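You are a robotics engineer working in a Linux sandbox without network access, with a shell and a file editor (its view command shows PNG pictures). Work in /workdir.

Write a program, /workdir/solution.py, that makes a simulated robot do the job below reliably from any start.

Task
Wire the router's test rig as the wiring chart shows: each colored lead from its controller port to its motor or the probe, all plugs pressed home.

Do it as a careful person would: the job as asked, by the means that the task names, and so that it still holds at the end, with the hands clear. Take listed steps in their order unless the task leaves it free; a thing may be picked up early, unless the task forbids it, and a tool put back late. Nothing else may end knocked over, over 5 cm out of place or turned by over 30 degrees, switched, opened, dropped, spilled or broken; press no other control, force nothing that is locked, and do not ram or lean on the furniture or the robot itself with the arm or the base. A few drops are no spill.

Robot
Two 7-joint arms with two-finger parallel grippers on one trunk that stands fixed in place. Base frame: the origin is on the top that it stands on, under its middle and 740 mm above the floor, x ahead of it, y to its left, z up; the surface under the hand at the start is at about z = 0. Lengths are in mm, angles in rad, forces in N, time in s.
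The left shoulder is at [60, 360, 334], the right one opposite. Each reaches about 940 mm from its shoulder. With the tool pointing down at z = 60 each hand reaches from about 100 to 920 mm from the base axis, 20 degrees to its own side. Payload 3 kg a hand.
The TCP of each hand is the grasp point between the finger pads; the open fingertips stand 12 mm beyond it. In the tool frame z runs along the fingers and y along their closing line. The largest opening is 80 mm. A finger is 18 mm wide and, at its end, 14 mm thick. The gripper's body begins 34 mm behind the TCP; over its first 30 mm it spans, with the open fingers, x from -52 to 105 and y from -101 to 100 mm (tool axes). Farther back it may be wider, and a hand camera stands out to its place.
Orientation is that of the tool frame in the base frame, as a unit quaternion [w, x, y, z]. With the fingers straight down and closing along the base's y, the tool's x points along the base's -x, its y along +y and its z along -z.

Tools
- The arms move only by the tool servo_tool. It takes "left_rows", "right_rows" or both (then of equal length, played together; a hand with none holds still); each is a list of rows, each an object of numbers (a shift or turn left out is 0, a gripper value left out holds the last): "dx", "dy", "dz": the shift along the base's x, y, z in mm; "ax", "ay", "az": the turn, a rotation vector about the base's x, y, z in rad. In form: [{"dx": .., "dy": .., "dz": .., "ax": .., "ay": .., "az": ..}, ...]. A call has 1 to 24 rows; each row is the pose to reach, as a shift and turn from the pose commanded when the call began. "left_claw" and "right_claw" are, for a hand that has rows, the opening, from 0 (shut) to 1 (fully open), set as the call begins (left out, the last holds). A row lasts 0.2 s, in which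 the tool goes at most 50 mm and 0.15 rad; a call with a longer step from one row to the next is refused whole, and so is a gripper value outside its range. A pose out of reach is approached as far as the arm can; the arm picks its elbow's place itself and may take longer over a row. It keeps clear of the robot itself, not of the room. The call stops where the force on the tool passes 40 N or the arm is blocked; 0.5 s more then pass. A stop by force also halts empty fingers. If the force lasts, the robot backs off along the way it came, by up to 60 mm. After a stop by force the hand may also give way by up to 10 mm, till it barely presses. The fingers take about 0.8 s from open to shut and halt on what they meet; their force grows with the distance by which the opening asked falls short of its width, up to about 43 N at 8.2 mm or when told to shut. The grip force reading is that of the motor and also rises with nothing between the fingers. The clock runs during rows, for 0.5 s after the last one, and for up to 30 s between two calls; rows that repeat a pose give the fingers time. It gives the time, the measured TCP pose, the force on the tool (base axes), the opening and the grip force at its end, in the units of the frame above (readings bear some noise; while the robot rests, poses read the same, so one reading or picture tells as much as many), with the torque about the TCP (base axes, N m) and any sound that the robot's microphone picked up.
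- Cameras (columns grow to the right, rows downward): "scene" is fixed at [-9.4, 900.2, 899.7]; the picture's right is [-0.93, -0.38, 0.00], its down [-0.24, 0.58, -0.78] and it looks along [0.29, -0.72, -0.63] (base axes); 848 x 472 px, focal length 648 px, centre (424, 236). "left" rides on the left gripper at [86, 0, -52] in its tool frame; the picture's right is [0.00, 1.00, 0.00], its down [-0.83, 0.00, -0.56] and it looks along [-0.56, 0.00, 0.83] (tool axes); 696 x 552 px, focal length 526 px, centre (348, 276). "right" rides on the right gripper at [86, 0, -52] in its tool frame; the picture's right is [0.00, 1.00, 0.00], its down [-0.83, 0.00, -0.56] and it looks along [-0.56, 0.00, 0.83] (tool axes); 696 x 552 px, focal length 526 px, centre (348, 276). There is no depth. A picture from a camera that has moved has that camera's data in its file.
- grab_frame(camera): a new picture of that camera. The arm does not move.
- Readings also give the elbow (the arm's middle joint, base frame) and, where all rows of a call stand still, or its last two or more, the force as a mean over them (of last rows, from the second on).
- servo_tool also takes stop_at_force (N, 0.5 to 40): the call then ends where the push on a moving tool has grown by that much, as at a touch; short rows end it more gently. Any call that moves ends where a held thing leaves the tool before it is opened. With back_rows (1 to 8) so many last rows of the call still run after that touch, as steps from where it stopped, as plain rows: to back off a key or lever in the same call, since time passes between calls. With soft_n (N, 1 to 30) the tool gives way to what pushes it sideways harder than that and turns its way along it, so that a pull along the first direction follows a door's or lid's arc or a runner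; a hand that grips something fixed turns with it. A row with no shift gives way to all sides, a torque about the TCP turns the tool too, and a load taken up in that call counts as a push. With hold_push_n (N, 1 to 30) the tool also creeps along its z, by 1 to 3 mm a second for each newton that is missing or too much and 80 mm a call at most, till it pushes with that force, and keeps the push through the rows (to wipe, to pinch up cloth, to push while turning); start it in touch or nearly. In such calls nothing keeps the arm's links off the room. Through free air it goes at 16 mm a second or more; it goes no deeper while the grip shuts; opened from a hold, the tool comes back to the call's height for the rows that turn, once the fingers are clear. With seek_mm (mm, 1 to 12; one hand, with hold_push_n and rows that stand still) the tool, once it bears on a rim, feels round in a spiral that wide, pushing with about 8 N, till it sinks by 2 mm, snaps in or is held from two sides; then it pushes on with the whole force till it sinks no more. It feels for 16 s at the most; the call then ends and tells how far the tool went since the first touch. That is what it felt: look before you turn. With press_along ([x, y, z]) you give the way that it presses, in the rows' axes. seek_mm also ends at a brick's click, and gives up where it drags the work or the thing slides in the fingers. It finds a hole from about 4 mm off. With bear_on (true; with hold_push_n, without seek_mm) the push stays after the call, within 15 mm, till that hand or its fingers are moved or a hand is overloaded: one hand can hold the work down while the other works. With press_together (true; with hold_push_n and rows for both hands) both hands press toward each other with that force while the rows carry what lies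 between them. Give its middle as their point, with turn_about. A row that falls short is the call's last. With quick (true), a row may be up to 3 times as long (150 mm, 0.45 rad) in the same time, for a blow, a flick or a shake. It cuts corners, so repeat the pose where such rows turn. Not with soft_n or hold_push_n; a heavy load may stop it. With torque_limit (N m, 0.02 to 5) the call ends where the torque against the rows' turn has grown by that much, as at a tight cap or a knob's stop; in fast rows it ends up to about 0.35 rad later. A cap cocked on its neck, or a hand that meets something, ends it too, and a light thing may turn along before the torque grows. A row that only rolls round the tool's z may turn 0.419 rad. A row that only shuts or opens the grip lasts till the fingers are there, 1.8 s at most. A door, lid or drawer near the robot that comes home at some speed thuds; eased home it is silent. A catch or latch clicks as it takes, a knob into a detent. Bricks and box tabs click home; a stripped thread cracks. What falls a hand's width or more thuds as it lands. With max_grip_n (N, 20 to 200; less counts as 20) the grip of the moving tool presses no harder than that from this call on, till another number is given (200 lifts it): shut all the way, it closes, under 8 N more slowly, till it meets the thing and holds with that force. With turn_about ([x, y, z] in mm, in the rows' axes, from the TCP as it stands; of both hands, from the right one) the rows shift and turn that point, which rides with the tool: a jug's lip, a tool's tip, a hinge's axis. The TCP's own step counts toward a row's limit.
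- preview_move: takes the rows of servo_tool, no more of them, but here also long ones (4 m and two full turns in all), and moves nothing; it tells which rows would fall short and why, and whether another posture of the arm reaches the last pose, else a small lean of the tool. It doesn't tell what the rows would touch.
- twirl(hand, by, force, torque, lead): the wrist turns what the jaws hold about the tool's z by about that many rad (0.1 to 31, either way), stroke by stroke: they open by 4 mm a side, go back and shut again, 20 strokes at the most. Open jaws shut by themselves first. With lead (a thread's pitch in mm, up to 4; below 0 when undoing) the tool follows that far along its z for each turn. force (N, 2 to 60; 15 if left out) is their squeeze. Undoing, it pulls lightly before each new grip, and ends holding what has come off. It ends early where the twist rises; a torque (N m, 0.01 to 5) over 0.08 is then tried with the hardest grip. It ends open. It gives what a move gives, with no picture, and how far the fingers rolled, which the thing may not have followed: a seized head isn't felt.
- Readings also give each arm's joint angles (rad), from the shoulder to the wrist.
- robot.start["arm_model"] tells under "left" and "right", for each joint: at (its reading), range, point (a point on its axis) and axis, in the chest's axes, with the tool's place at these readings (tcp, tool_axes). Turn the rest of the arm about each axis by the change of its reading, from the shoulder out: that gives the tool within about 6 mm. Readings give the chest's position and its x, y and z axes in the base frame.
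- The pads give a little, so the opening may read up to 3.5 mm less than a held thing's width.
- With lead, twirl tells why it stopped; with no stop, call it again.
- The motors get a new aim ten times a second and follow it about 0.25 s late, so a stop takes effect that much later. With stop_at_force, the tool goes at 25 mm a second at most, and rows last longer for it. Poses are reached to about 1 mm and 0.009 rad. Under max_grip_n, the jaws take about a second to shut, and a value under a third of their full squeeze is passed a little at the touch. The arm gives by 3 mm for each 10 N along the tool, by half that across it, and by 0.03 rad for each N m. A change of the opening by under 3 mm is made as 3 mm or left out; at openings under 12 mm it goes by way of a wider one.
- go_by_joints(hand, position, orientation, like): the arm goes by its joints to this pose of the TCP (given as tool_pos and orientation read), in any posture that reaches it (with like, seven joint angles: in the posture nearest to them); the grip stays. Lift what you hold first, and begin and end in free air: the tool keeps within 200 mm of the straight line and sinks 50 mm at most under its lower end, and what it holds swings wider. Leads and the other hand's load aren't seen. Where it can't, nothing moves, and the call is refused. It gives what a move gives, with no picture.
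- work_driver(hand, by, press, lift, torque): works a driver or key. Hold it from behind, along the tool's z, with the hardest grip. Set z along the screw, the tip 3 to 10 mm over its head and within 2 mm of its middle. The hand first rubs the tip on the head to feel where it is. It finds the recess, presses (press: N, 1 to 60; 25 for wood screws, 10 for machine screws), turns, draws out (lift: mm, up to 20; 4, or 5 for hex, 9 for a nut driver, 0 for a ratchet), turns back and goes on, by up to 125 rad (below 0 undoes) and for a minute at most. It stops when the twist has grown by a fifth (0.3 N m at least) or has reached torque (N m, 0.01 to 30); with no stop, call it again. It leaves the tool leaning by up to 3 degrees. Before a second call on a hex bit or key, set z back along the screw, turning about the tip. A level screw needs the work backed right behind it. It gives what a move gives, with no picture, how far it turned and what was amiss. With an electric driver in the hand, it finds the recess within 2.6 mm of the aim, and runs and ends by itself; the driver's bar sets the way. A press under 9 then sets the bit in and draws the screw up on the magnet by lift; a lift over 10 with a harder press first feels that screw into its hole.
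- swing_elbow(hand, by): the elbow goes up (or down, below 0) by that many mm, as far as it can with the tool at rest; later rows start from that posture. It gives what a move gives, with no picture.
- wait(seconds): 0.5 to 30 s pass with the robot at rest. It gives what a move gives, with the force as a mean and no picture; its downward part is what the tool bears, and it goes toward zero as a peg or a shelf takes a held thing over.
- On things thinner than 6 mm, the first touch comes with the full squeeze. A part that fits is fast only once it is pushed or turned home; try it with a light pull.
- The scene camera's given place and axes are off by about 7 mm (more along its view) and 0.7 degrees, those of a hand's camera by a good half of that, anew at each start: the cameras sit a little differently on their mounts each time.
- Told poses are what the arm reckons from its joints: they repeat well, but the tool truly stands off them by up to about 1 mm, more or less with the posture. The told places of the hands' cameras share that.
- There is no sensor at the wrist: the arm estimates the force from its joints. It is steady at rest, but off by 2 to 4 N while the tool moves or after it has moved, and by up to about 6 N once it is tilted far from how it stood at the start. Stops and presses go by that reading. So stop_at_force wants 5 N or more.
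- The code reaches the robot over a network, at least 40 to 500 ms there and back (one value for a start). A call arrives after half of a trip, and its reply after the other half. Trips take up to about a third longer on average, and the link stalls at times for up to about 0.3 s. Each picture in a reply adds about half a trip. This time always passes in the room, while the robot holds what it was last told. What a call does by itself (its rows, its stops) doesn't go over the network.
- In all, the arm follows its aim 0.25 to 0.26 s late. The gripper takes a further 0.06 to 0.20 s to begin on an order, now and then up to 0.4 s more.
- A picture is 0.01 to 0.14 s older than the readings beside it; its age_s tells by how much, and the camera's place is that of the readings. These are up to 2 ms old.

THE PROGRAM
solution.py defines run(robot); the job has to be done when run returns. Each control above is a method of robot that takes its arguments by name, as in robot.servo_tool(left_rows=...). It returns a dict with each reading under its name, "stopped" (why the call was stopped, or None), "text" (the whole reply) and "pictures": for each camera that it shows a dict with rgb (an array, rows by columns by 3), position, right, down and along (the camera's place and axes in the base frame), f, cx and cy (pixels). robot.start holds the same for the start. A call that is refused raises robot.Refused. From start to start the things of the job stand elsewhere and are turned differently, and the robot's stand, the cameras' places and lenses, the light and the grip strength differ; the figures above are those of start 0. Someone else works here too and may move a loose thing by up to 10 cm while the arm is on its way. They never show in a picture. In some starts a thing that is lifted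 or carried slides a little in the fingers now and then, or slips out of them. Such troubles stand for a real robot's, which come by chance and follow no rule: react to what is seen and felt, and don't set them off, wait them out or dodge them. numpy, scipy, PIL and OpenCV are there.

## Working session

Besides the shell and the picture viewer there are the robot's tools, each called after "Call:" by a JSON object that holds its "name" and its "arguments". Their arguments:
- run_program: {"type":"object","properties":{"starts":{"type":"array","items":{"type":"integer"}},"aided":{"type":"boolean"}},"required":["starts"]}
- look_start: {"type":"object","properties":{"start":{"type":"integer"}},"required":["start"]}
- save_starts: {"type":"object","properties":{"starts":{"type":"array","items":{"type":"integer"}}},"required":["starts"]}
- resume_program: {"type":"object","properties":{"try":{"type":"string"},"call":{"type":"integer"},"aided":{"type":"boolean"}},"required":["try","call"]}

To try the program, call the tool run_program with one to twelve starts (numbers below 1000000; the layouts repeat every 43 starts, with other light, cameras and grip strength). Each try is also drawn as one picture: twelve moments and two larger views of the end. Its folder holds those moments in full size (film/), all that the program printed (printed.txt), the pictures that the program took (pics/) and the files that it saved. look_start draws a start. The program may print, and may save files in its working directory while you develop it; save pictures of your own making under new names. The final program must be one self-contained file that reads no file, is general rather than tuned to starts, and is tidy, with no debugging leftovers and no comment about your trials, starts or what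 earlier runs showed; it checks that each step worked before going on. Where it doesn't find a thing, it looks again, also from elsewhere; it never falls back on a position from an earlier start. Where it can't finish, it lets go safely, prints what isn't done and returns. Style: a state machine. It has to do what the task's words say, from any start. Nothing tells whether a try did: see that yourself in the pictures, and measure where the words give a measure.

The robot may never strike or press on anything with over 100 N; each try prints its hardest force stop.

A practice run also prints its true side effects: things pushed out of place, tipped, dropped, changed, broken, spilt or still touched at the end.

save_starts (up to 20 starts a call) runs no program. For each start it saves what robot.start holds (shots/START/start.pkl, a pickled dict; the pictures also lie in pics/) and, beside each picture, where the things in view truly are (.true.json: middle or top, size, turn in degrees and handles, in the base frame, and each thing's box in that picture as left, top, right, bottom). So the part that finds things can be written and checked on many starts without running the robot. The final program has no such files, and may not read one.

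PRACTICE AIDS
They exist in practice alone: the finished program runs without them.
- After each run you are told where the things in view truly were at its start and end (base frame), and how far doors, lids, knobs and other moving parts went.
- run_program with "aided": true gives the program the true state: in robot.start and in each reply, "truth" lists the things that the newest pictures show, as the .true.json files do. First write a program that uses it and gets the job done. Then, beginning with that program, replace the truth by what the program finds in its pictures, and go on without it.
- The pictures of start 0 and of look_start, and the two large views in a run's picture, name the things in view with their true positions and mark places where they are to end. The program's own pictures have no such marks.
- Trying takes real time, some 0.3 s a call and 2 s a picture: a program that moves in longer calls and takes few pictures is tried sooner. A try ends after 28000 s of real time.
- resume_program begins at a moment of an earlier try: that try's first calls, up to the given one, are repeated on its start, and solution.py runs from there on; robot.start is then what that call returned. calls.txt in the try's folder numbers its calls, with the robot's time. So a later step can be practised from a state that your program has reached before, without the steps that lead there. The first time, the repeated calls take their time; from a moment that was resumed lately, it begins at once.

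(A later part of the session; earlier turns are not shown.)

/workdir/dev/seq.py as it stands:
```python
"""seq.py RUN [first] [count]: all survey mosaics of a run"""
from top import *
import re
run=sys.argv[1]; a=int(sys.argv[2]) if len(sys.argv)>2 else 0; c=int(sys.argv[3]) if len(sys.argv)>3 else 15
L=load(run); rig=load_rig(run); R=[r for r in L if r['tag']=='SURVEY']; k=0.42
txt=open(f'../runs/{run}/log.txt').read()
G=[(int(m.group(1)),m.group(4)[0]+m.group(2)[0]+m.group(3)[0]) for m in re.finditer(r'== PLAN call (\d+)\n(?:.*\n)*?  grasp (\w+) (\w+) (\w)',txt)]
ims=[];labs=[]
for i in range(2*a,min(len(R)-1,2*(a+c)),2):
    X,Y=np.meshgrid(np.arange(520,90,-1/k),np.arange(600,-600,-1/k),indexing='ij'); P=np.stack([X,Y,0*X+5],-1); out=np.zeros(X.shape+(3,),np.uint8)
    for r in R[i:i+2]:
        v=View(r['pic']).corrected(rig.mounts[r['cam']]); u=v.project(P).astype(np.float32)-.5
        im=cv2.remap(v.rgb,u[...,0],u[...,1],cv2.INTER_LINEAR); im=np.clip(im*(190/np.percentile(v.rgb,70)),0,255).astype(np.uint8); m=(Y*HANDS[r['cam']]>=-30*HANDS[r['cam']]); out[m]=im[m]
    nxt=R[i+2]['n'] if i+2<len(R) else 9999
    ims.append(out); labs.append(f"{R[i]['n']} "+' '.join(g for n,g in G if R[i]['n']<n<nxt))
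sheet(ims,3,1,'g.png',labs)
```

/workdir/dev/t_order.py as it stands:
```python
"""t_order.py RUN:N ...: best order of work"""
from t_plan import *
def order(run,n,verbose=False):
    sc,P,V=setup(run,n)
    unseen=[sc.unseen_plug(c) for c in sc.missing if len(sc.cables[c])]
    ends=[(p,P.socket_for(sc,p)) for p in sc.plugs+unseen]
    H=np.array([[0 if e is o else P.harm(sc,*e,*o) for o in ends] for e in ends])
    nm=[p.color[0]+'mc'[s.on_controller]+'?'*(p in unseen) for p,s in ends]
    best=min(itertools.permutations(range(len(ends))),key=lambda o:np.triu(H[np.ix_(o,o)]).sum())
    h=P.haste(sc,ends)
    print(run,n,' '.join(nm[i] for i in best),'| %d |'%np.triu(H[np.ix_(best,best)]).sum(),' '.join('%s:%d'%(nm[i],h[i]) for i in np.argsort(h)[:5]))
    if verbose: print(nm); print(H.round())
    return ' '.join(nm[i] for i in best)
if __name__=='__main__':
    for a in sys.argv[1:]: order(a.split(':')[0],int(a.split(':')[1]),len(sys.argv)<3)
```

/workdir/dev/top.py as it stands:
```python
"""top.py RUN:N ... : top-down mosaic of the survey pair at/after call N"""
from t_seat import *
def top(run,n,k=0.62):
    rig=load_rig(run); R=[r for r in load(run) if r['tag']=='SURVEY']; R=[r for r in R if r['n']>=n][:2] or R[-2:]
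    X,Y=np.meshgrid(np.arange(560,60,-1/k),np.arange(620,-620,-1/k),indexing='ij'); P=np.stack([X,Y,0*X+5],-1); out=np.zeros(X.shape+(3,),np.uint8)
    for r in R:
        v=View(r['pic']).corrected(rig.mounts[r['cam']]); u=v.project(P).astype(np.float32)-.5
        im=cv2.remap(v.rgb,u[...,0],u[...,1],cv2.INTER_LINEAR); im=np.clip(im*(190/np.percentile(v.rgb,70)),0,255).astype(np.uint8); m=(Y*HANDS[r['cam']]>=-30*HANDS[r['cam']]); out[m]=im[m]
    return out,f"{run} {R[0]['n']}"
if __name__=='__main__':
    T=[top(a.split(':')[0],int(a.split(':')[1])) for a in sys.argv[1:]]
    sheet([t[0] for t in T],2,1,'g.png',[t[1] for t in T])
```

```bash
cd /workdir/dev && grep -n "== SURVEY" ../runs/032_start127/log.txt | head -3; grep -n "== SURVEY" ../runs/029_start41/log.txt | head -2; sed -n 1,40p t_plan.py
```

```text
46:== SURVEY call 30
99:== SURVEY call 63
147:== SURVEY call 98
46:== SURVEY call 30
99:== SURVEY call 63
"""t_plan.py RUN N [count]: plan offline on the survey pictures N, N+1"""
from t_seat import *
import time
class Rb: pass
def setup(run,n):
    R=[r for r in load(run) if r['n']>=n]; R=list(itertools.takewhile(lambda r:r['tag'] in('SURVEY','SEARCH'),itertools.dropwhile(lambda r:r['tag']!='SURVEY',R)))
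    rb=Rb(); rb.start=pickle.load(open('../shots/0/start.pkl','rb')); arms=[Arm(rb,h) for h in HANDS]; rig=load_rig(run)
    V=[View(r['pic']).corrected(rig.mounts[r['cam']]) for r in R]
    for a in arms: a.rig=rig
    for s in rig.sockets: s.filled=any(depth_in_socket(v,rig.seated(s)) is not None for v in V[:2] if v.shows(rig.seated(s).body,4).all())
    return Scene(V,rig,FAR_SLACK),Planner(arms,rig),V
def show(run,n,count):
    sc,P,V=setup(run,n); print(run,n,sc.missing,''.join(str(int(s.filled)) for s in P.rig.sockets)); t=time.time()
    for g,k,goals in itertools.islice(P.choices(sc),count):
        c,p=next(goals)
        print('  ',g.plug.color,g.plug.centre[:2].round(),'cov'*int(g.plug.covered),'edge'*g.plug.on_edge,k.label,'ctl'*k.on_controller,g.hold.name,g.roll or '',"back"*int(g.held.axes[0,0]<-.5),g.arm.hand,g.pose[0][:2].round(),round(g.cost),'->',p[0][:2].round(),round(c),'%.1fs'%(time.time()-t))
if __name__=='__main__':
    for a in sys.argv[2:]: show(a.split(':')[0],int(a.split(':')[1]),int(sys.argv[1]))
```

```bash
cd /workdir/dev && python3 t_order.py 032_start127:29 029_start41:29 029_start84:29 && python3 t_plan.py 4 032_start127:29 029_start41:29
```

```text
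032_start127 29 bc yc ym rc? gc rm bm gm | 594 | bc:0 ym:35 gc:44 yc:65 bm:153
029_start41 29 bc ym rc? yc gc rm bm gm | 600 | bc:0 ym:30 gc:47 yc:69 bm:150
029_start84 29 bc ym rc? yc gc rm bm gm | 596 | bc:0 ym:31 gc:49 yc:67 bm:155
032_start127 29 ['red'] 00000000
   blue [ 375. -271.]   Z ctl ENDS   left [ 370. -271.] 35 -> [ 346. -270.] 40 5.9s
   blue [ 375. -271.]   Z ctl ENDS   right [ 383. -272.] 33 -> [ 358. -273.] 45 5.9s
   blue [ 375. -271.]   Z ctl ENDS   left [ 381. -271.] 37 -> [ 356. -272.] 41 5.9s
   yellow [ 365. -139.]   PROBE  SIDES   right [ 365. -136.] 15 -> [ 455. -139.] 0 5.9s
029_start41 29 ['red'] 00000000
   blue [ 374. -272.]   Z ctl ENDS   left [ 369. -272.] 35 -> [ 346. -271.] 39 6.5s
   blue [ 374. -272.]   Z ctl ENDS   right [ 381. -273.] 33 -> [ 358. -274.] 44 6.5s
   yellow [ 364. -141.]   PROBE  SIDES   right [ 363. -138.] 15 -> [ 454. -141.] 0 6.5s
   blue [ 374. -272.]   Z ctl ENDS   left [ 379. -273.] 37 -> [ 356. -273.] 40 6.5s
```

Call:
{"name": "run_program", "arguments": {"starts": [87,148,120,119,108,93,121,96,89,115,122,170], "aided": true}}

```text
start 87: the program ran to its end; ended at 652 s after 404 calls; force stops 0; side effects: none; picture: runs/033_start87/film.png
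truly, at the start (base frame, mm): green lead middle [360.0, -138.0, 4.0]; green plug middle [416.0, 160.0, 8.0], turned 3.0 degrees; green plug middle [307.0, -440.0, 8.0], turned 171.0 degrees; yellow lead middle [310.0, 49.0, 3.0]; yellow plug middle [321.0, 357.0, 7.0], turned -2.0 degrees; yellow plug middle [299.0, -258.0, 7.0], turned 178.0 degrees; red lead middle [349.0, -80.0, 4.0]; red plug middle [338.0, 226.0, 8.0], turned 1.0 degrees; red plug middle [378.0, -386.0, 8.0], turned -172.0 degrees; blue lead middle [398.0, 44.0, 3.0]; blue plug middle [392.0, 351.0, 8.0], turned 1.0 degrees; blue plug middle [406.0, -264.0, 8.0], turned -179.0 degrees; wiring chart middle [735.0, -5.0, 133.0], turned -90.0 degrees
truly, at the end (base frame, mm): green lead middle [321.0, 130.0, 20.0]; green plug middle [458.0, 305.0, 46.0], turned -90.0 degrees; green plug middle [458.0, -4.0, 46.0], turned -90.0 degrees; yellow lead middle [302.0, -164.0, 20.0]; yellow plug middle [458.0, -108.0, 46.0], turned -90.0 degrees; yellow plug middle [458.0, -240.0, 46.0], turned -90.0 degrees; red lead middle [338.0, -156.0, 19.0]; red plug middle [458.0, 48.0, 46.0], turned -89.0 degrees; red plug middle [458.0, -365.0, 46.0], turned -91.0 degrees; blue lead middle [313.0, 42.0, 18.0]; blue plug middle [458.0, 180.0, 46.0], turned -90.0 degrees; blue plug middle [458.0, -56.0, 46.0], turned -90.0 degrees
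 rSbx+ gE gE gSbx+ bEx bSbx+ ySbx+ ySx+ rE rS+ bEx bSbx+ gEx gSx+ | t=651.2 real 1110

start 148: the program ran to its end; ended at 739 s after 420 calls; force stops 0; side effects: none; picture: runs/033_start148/film.png
truly, at the start (base frame, mm): green lead middle [329.0, -141.0, 3.0]; green plug middle [317.0, 167.0, 8.0], turned 3.0 degrees; yellow lead middle [382.0, 4.0, 4.0]; yellow plug middle [373.0, 308.0, 7.0], turned 13.0 degrees; yellow plug middle [314.0, -293.0, 8.0], turned 159.0 degrees; red lead middle [343.0, -51.0, 3.0]; red plug middle [338.0, 256.0, 8.0], turned -2.0 degrees; blue lead middle [450.0, 83.0, 3.0]; blue plug middle [444.0, 391.0, 8.0], turned 1.0 degrees; blue plug middle [456.0, -225.0, 8.0], turned -179.0 degrees; wiring chart middle [722.0, 71.0, 133.0], turned -89.0 degrees; calculator middle [680.0, 530.0, 10.0], turned -102.0 degrees
truly, at the end (base frame, mm): green lead middle [356.0, 88.0, 24.0]; green plug middle [458.0, 305.0, 46.0], turned -89.0 degrees; green plug middle [458.0, -4.0, 46.0], turned -89.0 degrees; yellow lead middle [323.0, -139.0, 20.0]; yellow plug middle [458.0, -108.0, 46.0], turned -90.0 degrees; yellow plug middle [458.0, -240.0, 46.0], turned -90.0 degrees; red lead middle [346.0, -138.0, 18.0]; red plug middle [458.0, 48.0, 46.0], turned -90.0 degrees; red plug middle [458.0, -364.0, 46.0], turned -92.0 degrees; blue lead middle [324.0, 87.0, 16.0]; blue plug middle [458.0, 180.0, 46.0], turned -90.0 degrees; blue plug middle [453.0, -58.0, 44.0], turned -85.0 degrees
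 gS+ bEx bE bS+ ySbx+ yEx ySbx+ rEx rE rEx rSbx+ gSbx+ rS+ bE bS+ | t=737.7 real 1275

start 120: the program ran to its end; ended at 699 s after 360 calls; force stops 0; side effects: none; picture: runs/033_start120/film.png
truly, at the start (base frame, mm): green lead middle [208.0, 56.0, 3.0]; green plug middle [169.0, 362.0, 8.0], turned 7.0 degrees; green plug middle [247.0, -249.0, 8.0], turned -173.0 degrees; yellow lead middle [323.0, 132.0, 3.0]; yellow plug middle [374.0, 435.0, 7.0], turned -9.0 degrees; yellow plug middle [274.0, -172.0, 7.0], turned 171.0 degrees; red lead middle [397.0, -125.0, 3.0]; red plug middle [455.0, 177.0, 8.0], turned -10.0 degrees; red plug middle [340.0, -426.0, 8.0], turned 176.0 degrees; blue lead middle [390.0, -50.0, 4.0]; blue plug middle [413.0, 257.0, 8.0], turned -5.0 degrees; blue plug middle [397.0, -355.0, 8.0], turned -169.0 degrees; wiring chart middle [720.0, 53.0, 133.0], turned -93.0 degrees
truly, at the end (base frame, mm): green lead middle [312.0, 147.0, 22.0]; green plug middle [458.0, 304.0, 47.0], turned -89.0 degrees; green plug middle [458.0, -5.0, 46.0], turned -90.0 degrees; yellow lead middle [303.0, -158.0, 20.0]; yellow plug middle [457.0, -108.0, 46.0], turned -90.0 degrees; yellow plug middle [458.0, -240.0, 46.0], turned -90.0 degrees; red lead middle [339.0, -156.0, 18.0]; red plug middle [458.0, 47.0, 46.0], turned -90.0 degrees; red plug middle [458.0, -365.0, 45.0], turned -90.0 degrees; blue lead middle [309.0, 69.0, 19.0]; blue plug middle [458.0, 180.0, 46.0], turned -90.0 degrees; blue plug middle [458.0, -56.0, 46.0], turned -90.0 degrees
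 bEx bSbx+ yS+ ySbx+ rEx rSbx+ gSbx+ rS+ bE ?@271 bR-1!WITH@279 bS+ gCx gSx+ | t=697.1 real 1132

start 119: the program ran to its end; ended at 733 s after 422 calls; force stops 0; side effects: none; picture: runs/033_start119/film.png
truly, at the start (base frame, mm): green lead middle [259.0, -160.0, 3.0]; green plug middle [243.0, 148.0, 8.0], turned 3.0 degrees; green plug middle [275.0, -467.0, 8.0], turned -177.0 degrees; yellow lead middle [363.0, 53.0, 4.0]; yellow plug middle [333.0, 360.0, 7.0], turned 8.0 degrees; yellow plug middle [423.0, -244.0, 8.0], turned -154.0 degrees; red lead middle [374.0, -129.0, 5.0]; red plug middle [452.0, 161.0, 8.0], turned -29.0 degrees; red plug middle [338.0, -432.0, 8.0], turned 174.0 degrees; blue lead middle [410.0, -2.0, 3.0]; blue plug middle [376.0, 299.0, 8.0], turned -1.0 degrees; blue plug middle [457.0, -305.0, 8.0], turned -173.0 degrees; wiring chart middle [709.0, -83.0, 133.0], turned -90.0 degrees; calculator middle [680.0, 530.0, 10.0], turned -102.0 degrees
truly, at the end (base frame, mm): green lead middle [312.0, 150.0, 22.0]; green plug middle [458.0, 305.0, 47.0], turned -90.0 degrees; green plug middle [458.0, -4.0, 46.0], turned -90.0 degrees; yellow lead middle [308.0, -146.0, 20.0]; yellow plug middle [458.0, -108.0, 46.0], turned -90.0 degrees; yellow plug middle [458.0, -240.0, 46.0], turned -90.0 degrees; red lead middle [338.0, -155.0, 19.0]; red plug middle [458.0, 48.0, 46.0], turned -90.0 degrees; red plug middle [458.0, -365.0, 46.0], turned -90.0 degrees; blue lead middle [310.0, 65.0, 18.0]; blue plug middle [458.0, 180.0, 46.0], turned -90.0 degrees; blue plug middle [458.0, -56.0, 47.0], turned -89.0 degrees
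 bEx!WITH@33 ySbx+ rEx rSbx+ bE bSbx+ bE!WITH@178 bR-1x bSbx+ gE gSx+ yCx ySx+ rS+ gCx gSx+ | t=732.3 real 1213

start 108: the program ran to its end; ended at 653 s after 377 calls; force stops 0; side effects: none; picture: runs/033_start108/film.png
truly, at the start (base frame, mm): green lead middle [281.0, -144.0, 3.0]; green plug middle [258.0, 163.0, 8.0], turned 4.0 degrees; green plug middle [304.0, -451.0, 8.0], turned -176.0 degrees; yellow lead middle [407.0, 13.0, 5.0]; yellow plug middle [346.0, 314.0, 7.0], turned 9.0 degrees; yellow plug middle [452.0, -290.0, 7.0], turned -178.0 degrees; red lead middle [414.0, -73.0, 5.0]; red plug middle [459.0, 230.0, 8.0], turned -6.0 degrees; red plug middle [364.0, -373.0, 8.0], turned 177.0 degrees; blue lead middle [420.0, -67.0, 3.0]; blue plug middle [400.0, 239.0, 8.0], turned 1.0 degrees; blue plug middle [424.0, -373.0, 8.0], turned 174.0 degrees; wiring chart middle [721.0, -68.0, 133.0], turned -93.0 degrees
truly, at the end (base frame, mm): green lead middle [314.0, 156.0, 20.0]; green plug middle [458.0, 305.0, 46.0], turned -90.0 degrees; green plug middle [458.0, -4.0, 46.0], turned -90.0 degrees; yellow lead middle [378.0, -98.0, 23.0]; yellow plug middle [458.0, -108.0, 46.0], turned -90.0 degrees; yellow plug middle [458.0, -240.0, 46.0], turned 89.0 degrees; red lead middle [340.0, -160.0, 19.0]; red plug middle [458.0, 48.0, 46.0], turned -90.0 degrees; red plug middle [458.0, -365.0, 46.0], turned -90.0 degrees; blue lead middle [376.0, 51.0, 18.0]; blue plug middle [458.0, 180.0, 46.0], turned -90.0 degrees; blue plug middle [458.0, -56.0, 46.0], turned -90.0 degrees
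 rEx rSbx+ bEx bSbx+ yEx ySbx+ bEx bSbx+ gSbx+ gSbx+ yEx ySbx+ rS+ | t=652.6 real 1112

start 93: the program ran to its end; ended at 712 s after 433 calls; force stops 1, the hardest at 40 N; side effects: none; picture: runs/033_start93/film.png
truly, at the start (base frame, mm): green lead middle [230.0, 21.0, 3.0]; green plug middle [210.0, 328.0, 8.0], turned 4.0 degrees; green plug middle [250.0, -287.0, 8.0], turned -176.0 degrees; yellow lead middle [331.0, 92.0, 3.0]; yellow plug middle [344.0, 400.0, 7.0], turned -2.0 degrees; yellow plug middle [320.0, -215.0, 7.0], turned 178.0 degrees; red lead middle [361.0, -110.0, 3.0]; red plug middle [377.0, 197.0, 8.0], turned 9.0 degrees; red plug middle [314.0, -414.0, 8.0], turned 169.0 degrees; blue lead middle [417.0, -34.0, 3.0]; blue plug middle [427.0, 274.0, 8.0], turned 0.0 degrees; blue plug middle [408.0, -341.0, 8.0], turned 178.0 degrees; wiring chart middle [717.0, 17.0, 133.0], turned -91.0 degrees; calculator middle [680.0, 530.0, 10.0], turned -102.0 degrees
truly, at the end (base frame, mm): green lead middle [313.0, 148.0, 22.0]; green plug middle [458.0, 305.0, 46.0], turned -90.0 degrees; green plug middle [458.0, -4.0, 46.0], turned -90.0 degrees; yellow lead middle [306.0, -150.0, 20.0]; yellow plug middle [458.0, -108.0, 46.0], turned -90.0 degrees; yellow plug middle [458.0, -240.0, 46.0], turned -90.0 degrees; red lead middle [339.0, -157.0, 20.0]; red plug middle [458.0, 48.0, 46.0], turned -89.0 degrees; red plug middle [458.0, -365.0, 46.0], turned -90.0 degrees; blue lead middle [311.0, 79.0, 18.0]; blue plug middle [458.0, 180.0, 46.0], turned -90.0 degrees; blue plug middle [458.0, -56.0, 46.0], turned -90.0 degrees
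 bEx bSbx+ yS+ rE rSbx+ gSbx+ ySx!INSP@195 ySx!INSP@207 yEx ySx+ rS+ bE bR-1!WITH@326 bS+ gCx gEx gSx+ | t=711.6 real 1220

start 121: the program ran to its end; ended at 546 s after 324 calls; force stops 0; side effects: none; picture: runs/033_start121/film.png
truly, at the start (base frame, mm): green lead middle [284.0, 22.0, 4.0]; green plug middle [233.0, -282.0, 8.0], turned 173.0 degrees; yellow lead middle [278.0, -47.0, 3.0]; yellow plug middle [265.0, 259.0, 7.0], turned 3.0 degrees; yellow plug middle [293.0, -354.0, 7.0], turned -177.0 degrees; red lead middle [399.0, -223.0, 3.0]; red plug middle [440.0, 82.0, 8.0], turned -5.0 degrees; red plug middle [348.0, -526.0, 8.0], turned 171.0 degrees; blue lead middle [457.0, 45.0, 3.0]; blue plug middle [468.0, 353.0, 8.0], turned -2.0 degrees; blue plug middle [447.0, -263.0, 8.0], turned 178.0 degrees; wiring chart middle [724.0, -68.0, 133.0], turned -88.0 degrees
truly, at the end (base frame, mm): green lead middle [321.0, 71.0, 22.0]; green plug middle [458.0, 255.0, 46.0], turned -90.0 degrees; green plug middle [458.0, -54.0, 47.0], turned -89.0 degrees; yellow lead middle [321.0, -169.0, 23.0]; yellow plug middle [458.0, -158.0, 46.0], turned -91.0 degrees; yellow plug middle [457.0, -291.0, 46.0], turned -89.0 degrees; red lead middle [338.0, -207.0, 20.0]; red plug middle [458.0, -2.0, 46.0], turned -89.0 degrees; red plug middle [458.0, -415.0, 46.0], turned -90.0 degrees; blue lead middle [316.0, 27.0, 17.0]; blue plug middle [458.0, 130.0, 46.0], turned -91.0 degrees; blue plug middle [458.0, -106.0, 46.0], turned -89.0 degrees
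 rE rS+ bEx bSbx+ bS+ ySbx+ gEx gSx+ gSx+ ySx+ rS+ | t=544.9 real 951

start 96: the program ran to its end; ended at 811 s after 506 calls; force stops 0; side effects: none; picture: runs/033_start96/film.png
truly, at the start (base frame, mm): green lead middle [204.0, -76.0, 3.0]; green plug middle [203.0, 231.0, 8.0], turned 0.0 degrees; yellow lead middle [429.0, -32.0, 4.0]; yellow plug middle [462.0, 274.0, 7.0], turned 1.0 degrees; yellow plug middle [397.0, -338.0, 7.0], turned 173.0 degrees; red lead middle [447.0, 74.0, 3.0]; red plug middle [427.0, 380.0, 8.0], turned 1.0 degrees; red plug middle [456.0, -232.0, 8.0], turned -177.0 degrees; blue lead middle [372.0, -100.0, 3.0]; blue plug middle [436.0, 201.0, 12.0], turned -14.0 degrees; wiring chart middle [716.0, 84.0, 133.0], turned -91.0 degrees
truly, at the end (base frame, mm): green lead middle [313.0, 148.0, 21.0]; green plug middle [458.0, 305.0, 46.0], turned -90.0 degrees; green plug middle [458.0, -4.0, 46.0], turned -91.0 degrees; yellow lead middle [372.0, -86.0, 27.0]; yellow plug middle [457.0, -107.0, 47.0], turned -94.0 degrees; yellow plug middle [458.0, -240.0, 46.0], turned -90.0 degrees; red lead middle [419.0, 14.0, 12.0]; red plug middle [458.0, 48.0, 46.0], turned -89.0 degrees; red plug middle [427.0, -221.0, 8.0], turned -11.0 degrees; blue lead middle [311.0, 67.0, 16.0]; blue plug middle [458.0, 180.0, 46.0], turned -91.0 degrees; blue plug middle [458.0, -56.0, 45.0], turned -90.0 degrees
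Not done: the red lead is not plugged into the X motor.
 bE bSbx+ yEx ySbx+ ?@138 yEx!GRAS@149 ?@161 rE ?@192 rSbx+ rEx!WITH@229 yEx ySbx+ bCx bCx ?g@345 bSx+ ?@376 gCx ?@406 gSbx+ ?@438 gCx ?@469 gSx+ ?@501 | t=811.3 real 1343

start 89: the program ran to its end; ended at 652 s after 373 calls; force stops 0; side effects: none; picture: runs/033_start89/film.png
truly, at the start (base frame, mm): green lead middle [204.0, 124.0, 3.0]; green plug middle [212.0, 432.0, 8.0], turned -1.0 degrees; yellow lead middle [318.0, 160.0, 3.0]; yellow plug middle [344.0, 467.0, 7.0], turned -5.0 degrees; yellow plug middle [293.0, -146.0, 7.0], turned 175.0 degrees; red lead middle [370.0, -58.0, 3.0]; red plug middle [354.0, 250.0, 8.0], turned 3.0 degrees; red plug middle [387.0, -365.0, 8.0], turned -177.0 degrees; blue lead middle [417.0, 56.0, 3.0]; blue plug middle [387.0, 362.0, 8.0], turned 6.0 degrees; blue plug middle [448.0, -251.0, 8.0], turned -174.0 degrees; wiring chart middle [719.0, 22.0, 133.0], turned -90.0 degrees
truly, at the end (base frame, mm): green lead middle [317.0, 229.0, 22.0]; green plug middle [458.0, 405.0, 47.0], turned -90.0 degrees; green plug middle [458.0, 96.0, 46.0], turned -90.0 degrees; yellow lead middle [303.0, -51.0, 20.0]; yellow plug middle [458.0, -8.0, 46.0], turned -90.0 degrees; yellow plug middle [458.0, -140.0, 46.0], turned -90.0 degrees; red lead middle [339.0, -57.0, 19.0]; red plug middle [458.0, 148.0, 46.0], turned -89.0 degrees; red plug middle [458.0, -265.0, 46.0], turned -90.0 degrees; blue lead middle [312.0, 173.0, 17.0]; blue plug middle [458.0, 280.0, 46.0], turned -91.0 degrees; blue plug middle [458.0, 44.0, 46.0], turned -90.0 degrees
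 bEx bSbx+ rSbx+ yS+ ?@148 bS+ ySbx+ gSbx+ rSbx+ gE!INSP@264 gE!INSP@277 gE!INSP@290 gCx gEx gS+ | t=651.0 real 1141

start 115: the program ran to its end; ended at 784 s after 452 calls; force stops 0; side effects: none; picture: runs/033_start115/film.png
truly, at the start (base frame, mm): green lead middle [229.0, -79.0, 3.0]; green plug middle [209.0, 228.0, 8.0], turned 4.0 degrees; green plug middle [250.0, -386.0, 8.0], turned -176.0 degrees; yellow lead middle [380.0, -69.0, 4.0]; yellow plug middle [374.0, 239.0, 8.0], turned 1.0 degrees; yellow plug middle [388.0, -376.0, 7.0], turned -179.0 degrees; red lead middle [445.0, -14.0, 3.0]; red plug middle [443.0, 292.0, 8.0], turned -1.0 degrees; red plug middle [435.0, -319.0, 8.0], turned 179.0 degrees; blue lead middle [400.0, 57.0, 4.0]; blue plug middle [341.0, 359.0, 8.0], turned 10.0 degrees; blue plug middle [456.0, -246.0, 8.0], turned -173.0 degrees; wiring chart middle [721.0, -54.0, 133.0], turned -90.0 degrees
truly, at the end (base frame, mm): green lead middle [314.0, 139.0, 22.0]; green plug middle [458.0, 305.0, 47.0], turned -90.0 degrees; green plug middle [458.0, -4.0, 47.0], turned -89.0 degrees; yellow lead middle [304.0, -156.0, 20.0]; yellow plug middle [458.0, -108.0, 46.0], turned -90.0 degrees; yellow plug middle [458.0, -240.0, 46.0], turned -90.0 degrees; red lead middle [338.0, -157.0, 19.0]; red plug middle [458.0, 48.0, 46.0], turned -89.0 degrees; red plug middle [458.0, -365.0, 47.0], turned -90.0 degrees; blue lead middle [309.0, 72.0, 18.0]; blue plug middle [458.0, 180.0, 46.0], turned -90.0 degrees; blue plug middle [458.0, -56.0, 45.0], turned -90.0 degrees
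 bEx bSbx+ ySbx!WITH@85 yEx ySbx+ rEx rSbx+ bS+ yE ?@254 yS+ gCx gSbx+ ?@342 rE ?@371 rS+ ?@401 gCx gSx+ | t=783.1 real 1268

start 122: the program ran to its end; ended at 1064 s after 621 calls; force stops 0; side effects: none; picture: runs/033_start122/film.png
truly, at the start (base frame, mm): green lead middle [284.0, -87.0, 3.0]; green plug middle [268.0, 221.0, 8.0], turned 3.0 degrees; green plug middle [300.0, -394.0, 8.0], turned -177.0 degrees; yellow lead middle [342.0, 90.0, 4.0]; yellow plug middle [414.0, 389.0, 7.0], turned -16.0 degrees; yellow plug middle [288.0, -213.0, 8.0], turned 168.0 degrees; red lead middle [384.0, 50.0, 4.0]; red plug middle [340.0, 352.0, 8.0], turned 0.0 degrees; red plug middle [437.0, -250.0, 8.0], turned -168.0 degrees; blue lead middle [412.0, -13.0, 3.0]; blue plug middle [419.0, 294.0, 8.0], turned 1.0 degrees; blue plug middle [386.0, -319.0, 8.0], turned 176.0 degrees; wiring chart middle [719.0, -46.0, 133.0], turned -88.0 degrees
truly, at the end (base frame, mm): green lead middle [314.0, 153.0, 20.0]; green plug middle [458.0, 305.0, 46.0], turned -90.0 degrees; green plug middle [458.0, -4.0, 46.0], turned -90.0 degrees; yellow lead middle [299.0, -166.0, 21.0]; yellow plug middle [458.0, -108.0, 46.0], turned -91.0 degrees; yellow plug middle [458.0, -240.0, 46.0], turned -90.0 degrees; red lead middle [339.0, -156.0, 19.0]; red plug middle [458.0, 48.0, 46.0], turned -89.0 degrees; red plug middle [458.0, -365.0, 47.0], turned -90.0 degrees; blue lead middle [316.0, 53.0, 20.0]; blue plug middle [458.0, 180.0, 46.0], turned -90.0 degrees; blue plug middle [458.0, -56.0, 46.0], turned -89.0 degrees
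 bE bSbx+ gE gSx!WITH@122 gE gSbx+ yE yS+ rSbx+ bEx bSbx+ gSx!INSP@317 gSx!INSP@329 gE gSx!INSP@367 gSx+ yE!GRAS@410 rEx rS+ yCx ySx!INSP@500 ySx!INSP@512 yEx ySx!INSP@550 ySx!INSP@562 yEx ySx+ | t=1062.8 real 1551

start 170: the program ran to its end; ended at 1594 s after 973 calls; force stops 0; side effects: none; picture: runs/033_start170/film.png
truly, at the start (base frame, mm): green lead middle [241.0, 87.0, 3.0]; green plug middle [234.0, 395.0, 8.0], turned 1.0 degrees; green plug middle [248.0, -221.0, 8.0], turned -179.0 degrees; yellow lead middle [395.0, 164.0, 4.0]; yellow plug middle [444.0, 467.0, 7.0], turned -12.0 degrees; yellow plug middle [365.0, -140.0, 8.0], turned -177.0 degrees; red lead middle [427.0, -110.0, 37.0]; red plug middle [620.0, -134.0, 19.0], turned 176.0 degrees; red plug middle [321.0, -331.0, 8.0], turned 173.0 degrees; blue lead middle [400.0, 35.0, 4.0]; blue plug middle [447.0, 338.0, 8.0], turned -16.0 degrees; blue plug middle [376.0, -272.0, 8.0], turned 176.0 degrees; wiring chart middle [732.0, 33.0, 133.0], turned -89.0 degrees; calculator middle [680.0, 630.0, 10.0], turned -102.0 degrees
truly, at the end (base frame, mm): green lead middle [325.0, 212.0, 22.0]; green plug middle [458.0, 405.0, 46.0], turned -90.0 degrees; green plug middle [458.0, 96.0, 46.0], turned -89.0 degrees; yellow lead middle [319.0, -22.0, 21.0]; yellow plug middle [458.0, -8.0, 46.0], turned -91.0 degrees; yellow plug middle [458.0, -140.0, 46.0], turned -90.0 degrees; red lead middle [436.0, -99.0, 39.0]; red plug middle [620.0, -129.0, 21.0], turned 158.0 degrees; red plug middle [317.0, -306.0, 8.0], turned 174.0 degrees; blue lead middle [412.0, 96.0, 21.0]; blue plug middle [458.0, 280.0, 47.0], turned 90.0 degrees; blue plug middle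 [458.0, 44.0, 47.0], turned -90.0 degrees
Not done: the red lead is not plugged into the X motor.
Not done: the red lead is not plugged into the controller's X port.
 ?r@42 bEx ?r@77 bSbx+ ?r@115 yS+ ?r@152 rHAULx!INSP@159 ?r@175 rHAULx!INSP@182 ?r@198 rHAULx!INSP@205 ?r@221 rHAULx!INSP@228 ?r@244 rHAUL!INSP@250 ?r@267 rHAUL!INSP@273 ?r@290 rHAULx!INSP@297 ?r@313 rHAUL!INSP@319 ?r@336 rHAULx!INSP@343 ?r@359 rHAUL!INSP@365 ?r@382 rHAUL!INSP@388 ?r@405 rHAUL!INSP@411 ?r@427 gSbx+ ?r@465 yE ?r@497 yEx ?r@533 ySbx+ ?r@571 bEx ?r@608 bSbx+ ?r@646 gCx ?r@683 gS+ ?r@720 rHAULx!INSP@727 ?r@743 rHAULx!INSP@750 ?r@766 rHAULx!INSP@773 ?r@789 rHAULx!INSP@796 ?r@812 rHAUL!INSP@818 ?r@835 rHAUL!INSP@841 ?r@858 rHAULx!INSP@865 ?r@881 rHAULx!INSP@888 ?r@904 rHAULx!INSP@911 ?r@927 rHAULx!INSP@934 ?r@950 rHAULx!INSP@957 ?r@973 | t=1594.2 real 2558
```

```bash
cd /workdir/dev && python3 seq.py 033_start96 && grep -n "scene\|grasp\|FAILED" ../runs/033_start96/log.txt | cut -c1-260 | tail -60
```

```text
49:  grasp ENDS right b(311.3,-403.2,7.5 h-103 p-0.00 r0.00 s0.96) [ 318.57 -404.81   22.61] lean 0.28 cost 46 -> the controller's Z port b(436,201,12 h76 t93) b(312,-403,8 h-102 t90)
69:  scene r(426,381 h91 s1.0) g(201,233 h88 s0.9) b(437,215 h76 s0.9) r(455,-232 h-87 s0.9) g(202,-383 h-89 s0.9) y(395,-337 h-97 s0.8) b(322,-381 h-89 s0.8) y(461,276 h89 s0.8)  filled 00000000
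75:  grasp SIDES left b(322.6,-381.7,7.5 h-89 p-0.00 r0.00 s0.83) [ 322.52 -378.68   16.  ] lean -0.20 cost 12 -> the controller's Z port 
80:  grasp SIDES left b(323.5,-382.2,7.7 h-90 p-0.00 r0.00 s0.96) [ 323.47 -379.23   16.24] lean -0.20 cost 12 -> the controller's Z port b(438,216,12 h77 t89) b(324,-382,8 h-89 t90)
108:  scene r(426,381 h91 s0.9) g(201,233 h87 s0.9) b(442,240 h74 s0.9) r(455,-231 h-86 s0.9) g(202,-383 h-89 s0.8) y(395,-337 h-96 s0.8) y(463,277 h90 s0.8)  filled 00010000
114:  grasp ENDS left y(395.1,-337.2,7.5 h-96 p-0.00 r0.00 s0.84) [ 387.68 -336.4    22.53] lean 0.28 cost 38 -> the probe 
119:  grasp ENDS left y(395.1,-338.9,7.5 h-96 p-0.00 r0.00 s0.96) [ 387.7  -338.07   22.53] lean 0.28 cost 39 -> the probe y(464,275,7 h90 t90) y(397,-338,8 h-97 t90)
139:  scene r(426,381 h90 s1.0) g(201,233 h88 s0.9) b(441,241 h70 s0.9) r(455,-231 h-87 s0.9) g(203,-383 h-90 s0.9) y(327,-313 h-121 s0.8) y(463,275 h90 s0.8)  filled 00010000
144:  grasp SIDES left y(327.4,-313.2,7.5 h-121 p-0.00 r0.00 s0.84) [ 328.97 -310.6    16.  ] lean -0.20 cost 8 -> the probe 
149:  grasp SIDES left y(326.9,-316.0,7.5 h-121 p-0.00 r0.00 s0.91) [ 328.47 -313.39   16.  ] lean -0.20 cost 9 -> the probe y(464,273,7 h90 t90) y(329,-314,7 h-121 t90)
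177:  scene r(426,381 h90 s0.9) g(201,233 h88 s0.9) b(442,242 h63 s0.9) g(202,-383 h-89 s0.9) y(463,283 h90 s0.8) ['red'] filled 01010000
186:  scene r(426,381 h90 s0.9) g(201,233 h88 s0.9) g(202,-385 h-90 s0.9) b(442,242 h63 s0.9) y(463,283 h90 s0.8) r(454,-222 h-87 s0.2)  filled 01010000
192:  grasp ENDS right y(463.2,283.1,7.5 h90 p-0.00 r0.00 s0.85) [452.64 283.13  20.54] lean 0.50 cost 131 -> the controller's PROBE port 
197:  grasp ENDS right y(463.0,281.7,7.5 h91 p-0.00 r0.00 s0.95) [452.44 281.59  20.54] lean 0.50 cost 128 -> the controller's PROBE port y(464,280,7 h91 t90) y(458,-240,46 h0 t90)
203:  FAILED in GRASP
212:  scene r(426,381 h90 s0.9) g(201,233 h88 s0.9) b(441,242 h62 s0.9) g(202,-383 h-89 s0.9) y(462,282 h91 s0.8) ['red'] filled 01010000
221:  scene b(441,243 h62 s1.0) r(426,381 h90 s0.9) g(202,-385 h-90 s0.9) g(201,233 h88 s0.9) y(462,282 h91 s0.8) r(455,-222 h-88 s0.2)  filled 01010000
227:  grasp ENDS left r(426.5,381.6,7.5 h90 p-0.00 r0.00 s0.94) [431.63 381.65  23.47] lean 0.13 cost 33 -> the controller's X port 
232:  grasp ENDS left r(427.3,381.1,7.7 h91 p-0.00 r0.00 s0.96) [432.39 381.1   23.72] lean 0.13 cost 33 -> the controller's X port r(427,380,8 h90 t90) r(456,-232,8 h-87 t90)
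253:  scene g(201,233 h88 s0.9) r(336,357 h118 s0.9) g(202,-383 h-89 s0.9) y(462,280 h88 s0.8) b(433,230 h32 s0.8) ['red'] filled 01010000
262:  scene r(336,357 h119 s1.0) g(201,233 h91 s0.9) b(433,231 h30 s0.9 EDGE) g(202,-385 h-90 s0.9) y(462,280 h88 s0.9) r(455,-222 h-90 s0.2)  filled 01010000
268:  grasp SIDES right r(336.7,357.8,7.5 h119 p-0.00 r0.00 s0.96) [338.17 355.2   16.  ] lean -0.20 cost 11 -> the controller's X port 
273:  grasp SIDES right r(336.3,356.2,7.5 h118 p-0.00 r0.00 s0.96) [337.71 353.57  16.  ] lean -0.20 cost 11 -> the controller's X port r(338,356,8 h118 t90) r(457,-234,8 h-89 t90)
301:  scene b(408,165 h50 s0.9) g(201,233 h87 s0.9) g(202,-383 h-90 s0.9) y(461,276 h83 s0.8) r(413,-241 h-102 s0.6)  filled 01010100
306:  grasp ENDS left r(413.5,-241.4,7.5 h-111 p-0.00 r0.00 s0.61) [ 408.71 -239.55   23.47] lean 0.13 cost 44 -> the X motor 
311:  grasp ENDS left r(413.5,-241.4,7.5 h-111 p-0.00 r0.00 s0.61) [ 408.71 -239.55   23.47] lean 0.13 cost 44 -> the X motor r(458,48,46 h0 t89) r(416,-242,8 h76 t90)
314:  FAILED in WITHDRAW
318:  grasp ENDS right y(461.8,276.1,7.5 h91 p-0.00 r0.00 s0.83) [451.44 275.91  21.7 ] lean 0.28 cost 90 -> the controller's PROBE port 
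323:  grasp ENDS right y(461.1,274.3,7.5 h84 p-0.00 r0.00 s0.94) [448.23 275.61  18.19] lean 0.70 cost 89 -> the controller's PROBE port y(462,273,7 h84 t90) y(458,-240,46 h0 t90)
344:  scene b(408,164 h50 s0.9) g(201,232 h86 s0.9) g(201,-383 h-88 s0.9) y(324,246 h123 s0.9) r(413,-240 h-102 s0.7)  filled 01010100
349:  grasp SIDES right y(324.5,246.3,7.5 h123 p-0.00 r0.00 s0.86) [326.13 243.81  16.  ] lean -0.20 cost 8 -> the controller's PROBE port 
354:  grasp SIDES right y(324.5,246.6,7.5 h123 p-0.00 r0.00 s0.90) [326.16 244.04  16.  ] lean -0.20 cost 8 -> the controller's PROBE port y(326,245,9 h122 t86) y(458,-240,46 h0 t90)
382:  scene b(398,148 h59 s0.9) g(201,233 h87 s0.9) g(202,-383 h-89 s0.9) r(413,-241 h-102 s0.7)  filled 01110100
390:  grasp CABLE right b(398.8,148.2,7.8 h59 p-0.06 r0.22 s0.95) [342.72 101.74  13.5 ] lean 0.00 cost 78 -> the Z motor 
395:  grasp CABLE right b(398.8,148.2,7.8 h59 p-0.06 r0.22 s0.95) [340.66  98.76  13.5 ] lean 0.00 cost 62 -> the Z motor b(399,147,10 h59 t90) b(458,-56,46 h0 t90)
412:  scene b(402,144 h42 s0.9) g(201,232 h86 s0.9) g(202,-383 h-89 s0.9) r(413,-241 h-104 s0.7)  filled 01110100
420:  grasp CABLE right b(402.1,144.1,7.8 h42 p-0.08 r0.18 s0.95) [305.61 112.36  13.5 ] lean 0.00 cost 84 -> the Z motor 
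425:  grasp CABLE right b(402.1,144.1,7.8 h42 p-0.08 r0.18 s0.95) [307.12 109.03  13.5 ] lean 0.00 cost 63 -> the Z motor b(403,143,10 h41 t90) b(458,-56,46 h0 t91)
445:  scene b(366,286 h8 s0.9) g(202,-383 h-90 s0.8) ['red', 'green'] filled 01110100
463:  scene b(366,286 h6 s1.0) g(201,-385 h-90 s0.9) r(425,-221 h-100 s0.8) ['green'] filled 01110100
468:  grasp SIDES right b(366.3,286.7,7.7 h6 p-0.00 r0.00 s0.97) [363.34 286.35  16.17] lean 0.20 cost 5 -> the Z motor 
473:  grasp SIDES right b(366.9,285.6,7.7 h7 p-0.00 r0.00 s0.96) [363.88 285.25  16.18] lean 0.20 cost 5 -> the Z motor b(366,286,8 h7 t89)
500:  scene g(201,232 h86 s0.9) g(202,-383 h-90 s0.8) ['red'] filled 01110110
509:  scene g(200,232 h88 s1.0) g(202,-385 h-90 s0.9) r(425,-221 h-99 s0.9)  filled 01110110
517:  grasp CABLE left g(202.0,-385.8,5.1 h-90 p0.01 r0.08 s0.92) [ 212.05 -207.5    13.5 ] lean 0.00 cost 91 -> the controller's Y port 
522:  grasp CABLE left g(202.0,-385.8,5.1 h-90 p0.01 r0.08 s0.92) [ 212.18 -206.23   13.5 ] lean 0.00 cost 64 -> the controller's Y port g(203,231,8 h88 t90) g(205,-385,8 h-90 t90)
541:  scene g(184,420 h99 s0.9) g(239,-191 h-88 s0.9) ['red'] filled 01110110
550:  scene g(238,-192 h-90 s1.0) g(184,420 h99 s0.9) r(425,-221 h-100 s0.9)  filled 01110110
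555:  grasp SIDES left g(238.9,-192.7,7.5 h-90 p-0.00 r0.00 s0.96) [ 238.94 -189.69   16.  ] lean -0.20 cost 9 -> the controller's Y port 
560:  grasp SIDES left g(241.1,-192.8,7.5 h-92 p-0.00 r0.00 s0.95) [ 241.22 -189.82   16.  ] lean -0.20 cost 9 -> the controller's Y port g(187,418,8 h100 t90) g(241,-192,8 h-91 t90)
588:  scene g(183,473 h95 s0.9) ['red'] filled 01111110
597:  scene g(183,473 h95 s0.9) r(425,-221 h-101 s0.9)  filled 01111110
605:  grasp CABLE right g(183.4,473.2,6.0 h95 p0.03 r0.03 s0.93) [213.18 204.39  13.5 ] lean 0.00 cost 101 -> the Y motor 
610:  grasp CABLE right g(183.4,473.2,6.0 h95 p0.03 r0.03 s0.93) [213.   201.79  13.5 ] lean 0.00 cost 67 -> the Y motor g(185,470,8 h94 t90) g(458,-4,46 h-1 t91)
630:  scene g(187,180 h68 s0.9) ['red'] filled 01111110
639:  scene g(186,179 h68 s1.0) r(425,-221 h-101 s0.9)  filled 01111110
644:  grasp SIDES right g(186.8,179.7,7.5 h68 p-0.00 r0.00 s0.95) [185.68 176.95  16.  ] lean 0.20 cost 9 -> the Y motor 
649:  grasp SIDES right g(188.3,178.7,7.5 h69 p-0.00 r0.00 s0.96) [187.23 175.92  16.  ] lean 0.20 cost 9 -> the Y motor g(188,178,8 h70 t90) g(458,-3,46 h-1 t90)
677:  scene ['red'] filled 01111111
686:  scene r(425,-221 h-101 s0.9)  filled 01111111
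```

View /workdir/dev/g.png

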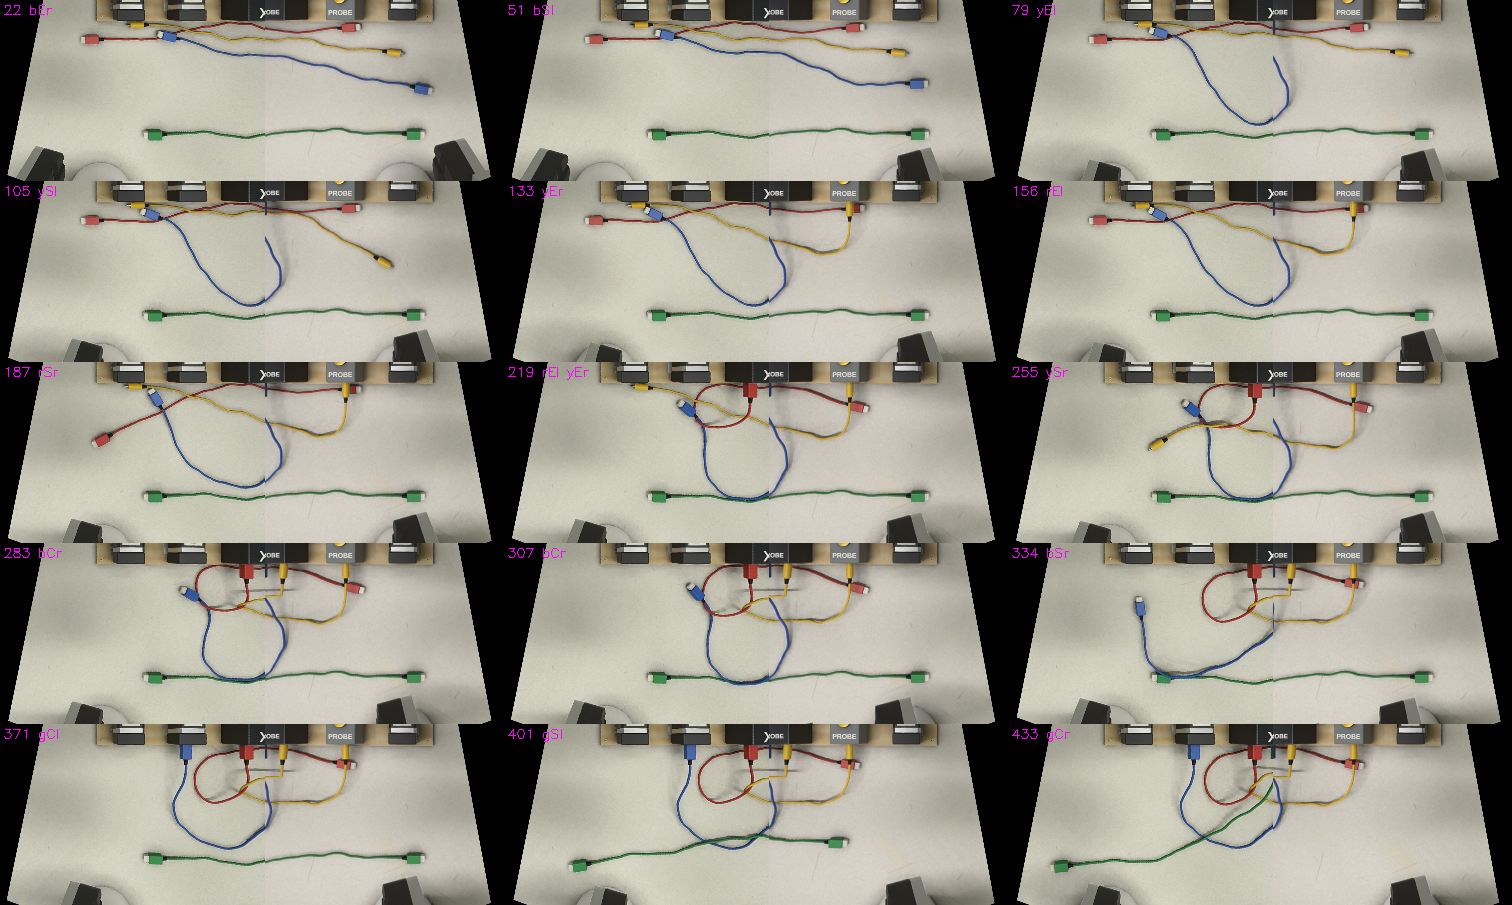

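```bash
cd /workdir/dev && python3 t_order.py 033_start96:22; python3 t_order.py 033_start96:79; python3 t_order.py 033_start96:105;  python3 t_plan.py 8 033_start96:79 033_start96:105
```

```text
033_start96 22 bc yc rc bm gc gm rm ym | 150 | bc:0 yc:65 rc:97 gc:115 ym:130
['rc', 'gm', 'bm', 'bc', 'rm', 'gc', 'ym', 'yc']
[[  0.   0.   0.   0.   0.   0.   0.  97.]
 [177.   0.  36.   0.   0. 135.   0. 100.]
 [171.   7.   0.  30.   0.   0.   0. 148.]
 [  0.   0.   0.   0.   0.   0.   0.  35.]
 [105.   0.   0. 184.   0.   9. 100.   0.]
 [ 40.   0.   0.  40.   0.   0.   0.  35.]
 [  0.   0.   0. 100. 100.   0.   0.  30.]
 [  0.   0.   0. 100.   9.   0.   0.   0.]]
033_start96 79 yc rc bm gc gm ym rm | 330 | yc:0 ym:44 gc:75 rc:96 rm:123
['rc', 'gm', 'bm', 'rm', 'gc', 'ym', 'yc']
[[  0.   0.  80.   0.   0.   0.  96.]
 [177.   0.  93.   0. 135.   0. 100.]
 [180.   7.   0.   0.   0.   0. 147.]
 [104.   0.  17.   0.   9. 157.   0.]
 [ 40.   0.   0.   0.   0.   0.  35.]
 [  0.   0.  14. 147.   0.   0.  30.]
 [  0.   0.  80.  17.   0.   0.   0.]]
033_start96 105 yc rc bm gc gm rm ym | 275 | yc:0 ym:41 gc:75 rc:94 rm:121
['rc', 'gm', 'bm', 'rm', 'gc', 'ym', 'yc']
[[  0.   0.  80.   0.   0.   0.  94.]
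 [177.   0.  95.   0. 135.   0. 100.]
 [180.   7.   0.   0.   0.   0. 150.]
 [105.   0.  16.   0.  10. 100.   0.]
 [ 40.   0.   0.   0.   0.   0.  35.]
 [  0.   0.  11. 100.   0.   0.  30.]
 [  0.   0.  80.   9.   0.   0.   0.]]
033_start96 79 [] 00010000
   yellow [ 395. -337.]   PROBE  ENDS   left [ 388. -336.] 38 -> [ 320. -309.] 17 5.7s
   yellow [ 395. -337.]   PROBE  ENDS   right [ 400. -338.] 37 -> [ 355. -339.] 29 5.7s
   yellow [ 395. -337.]   PROBE  ENDS   right [ 390. -337.] 50 -> [ 348. -336.] 37 7.2s
   yellow [463. 277.]   PROBE ctl ENDS   right [453. 277.] 126 -> [317. 247.] 19 8.3s
   red [427. 381.]   X ctl ENDS   left [432. 381.] 33 -> [355. 359.] 36 10.9s
   yellow [463. 277.]   PROBE ctl ENDS   left [453. 277.] 135 -> [334. 275.] 42 12.2s
   green [ 203. -384.]   Y ctl ENDS   right [ 217. -384.] 74 -> [ 327. -352.] 17 12.7s
   red [427. 381.]   X ctl ENDS   left [422. 381.] 43 -> [326. 356.] 41 12.7s
033_start96 105 [] 00010000
   yellow [ 327. -313.]   PROBE  SIDES  back left [ 329. -311.] 8 -> [ 454. -240.] 0 4.1s
   yellow [ 327. -313.]   PROBE  SIDES   right [ 329. -311.] 21 -> [ 454. -240.] 0 4.1s
   yellow [ 327. -313.]   PROBE  ENDS   left [ 323. -311.] 37 -> [ 322. -311.] 11 4.8s
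   yellow [ 327. -313.]   PROBE  ENDS   left [ 332. -316.] 39 -> [ 331. -316.] 12 5.6s
   yellow [ 327. -313.]   PROBE  ENDS   right [ 334. -317.] 49 -> [ 369. -341.] 22 6.4s
   yellow [ 327. -313.]   PROBE  CABLE  back left [ 354. -268.] 77 -> [ 283. -208.] 12 7.1s
   yellow [463. 275.]   PROBE ctl ENDS   right [453. 275.] 122 -> [318. 244.] 19 8.4s
   yellow [ 327. -313.]   PROBE  CABLE   right [ 365. -246.] 89 -> [ 347. -186.] 13 9.4s
```

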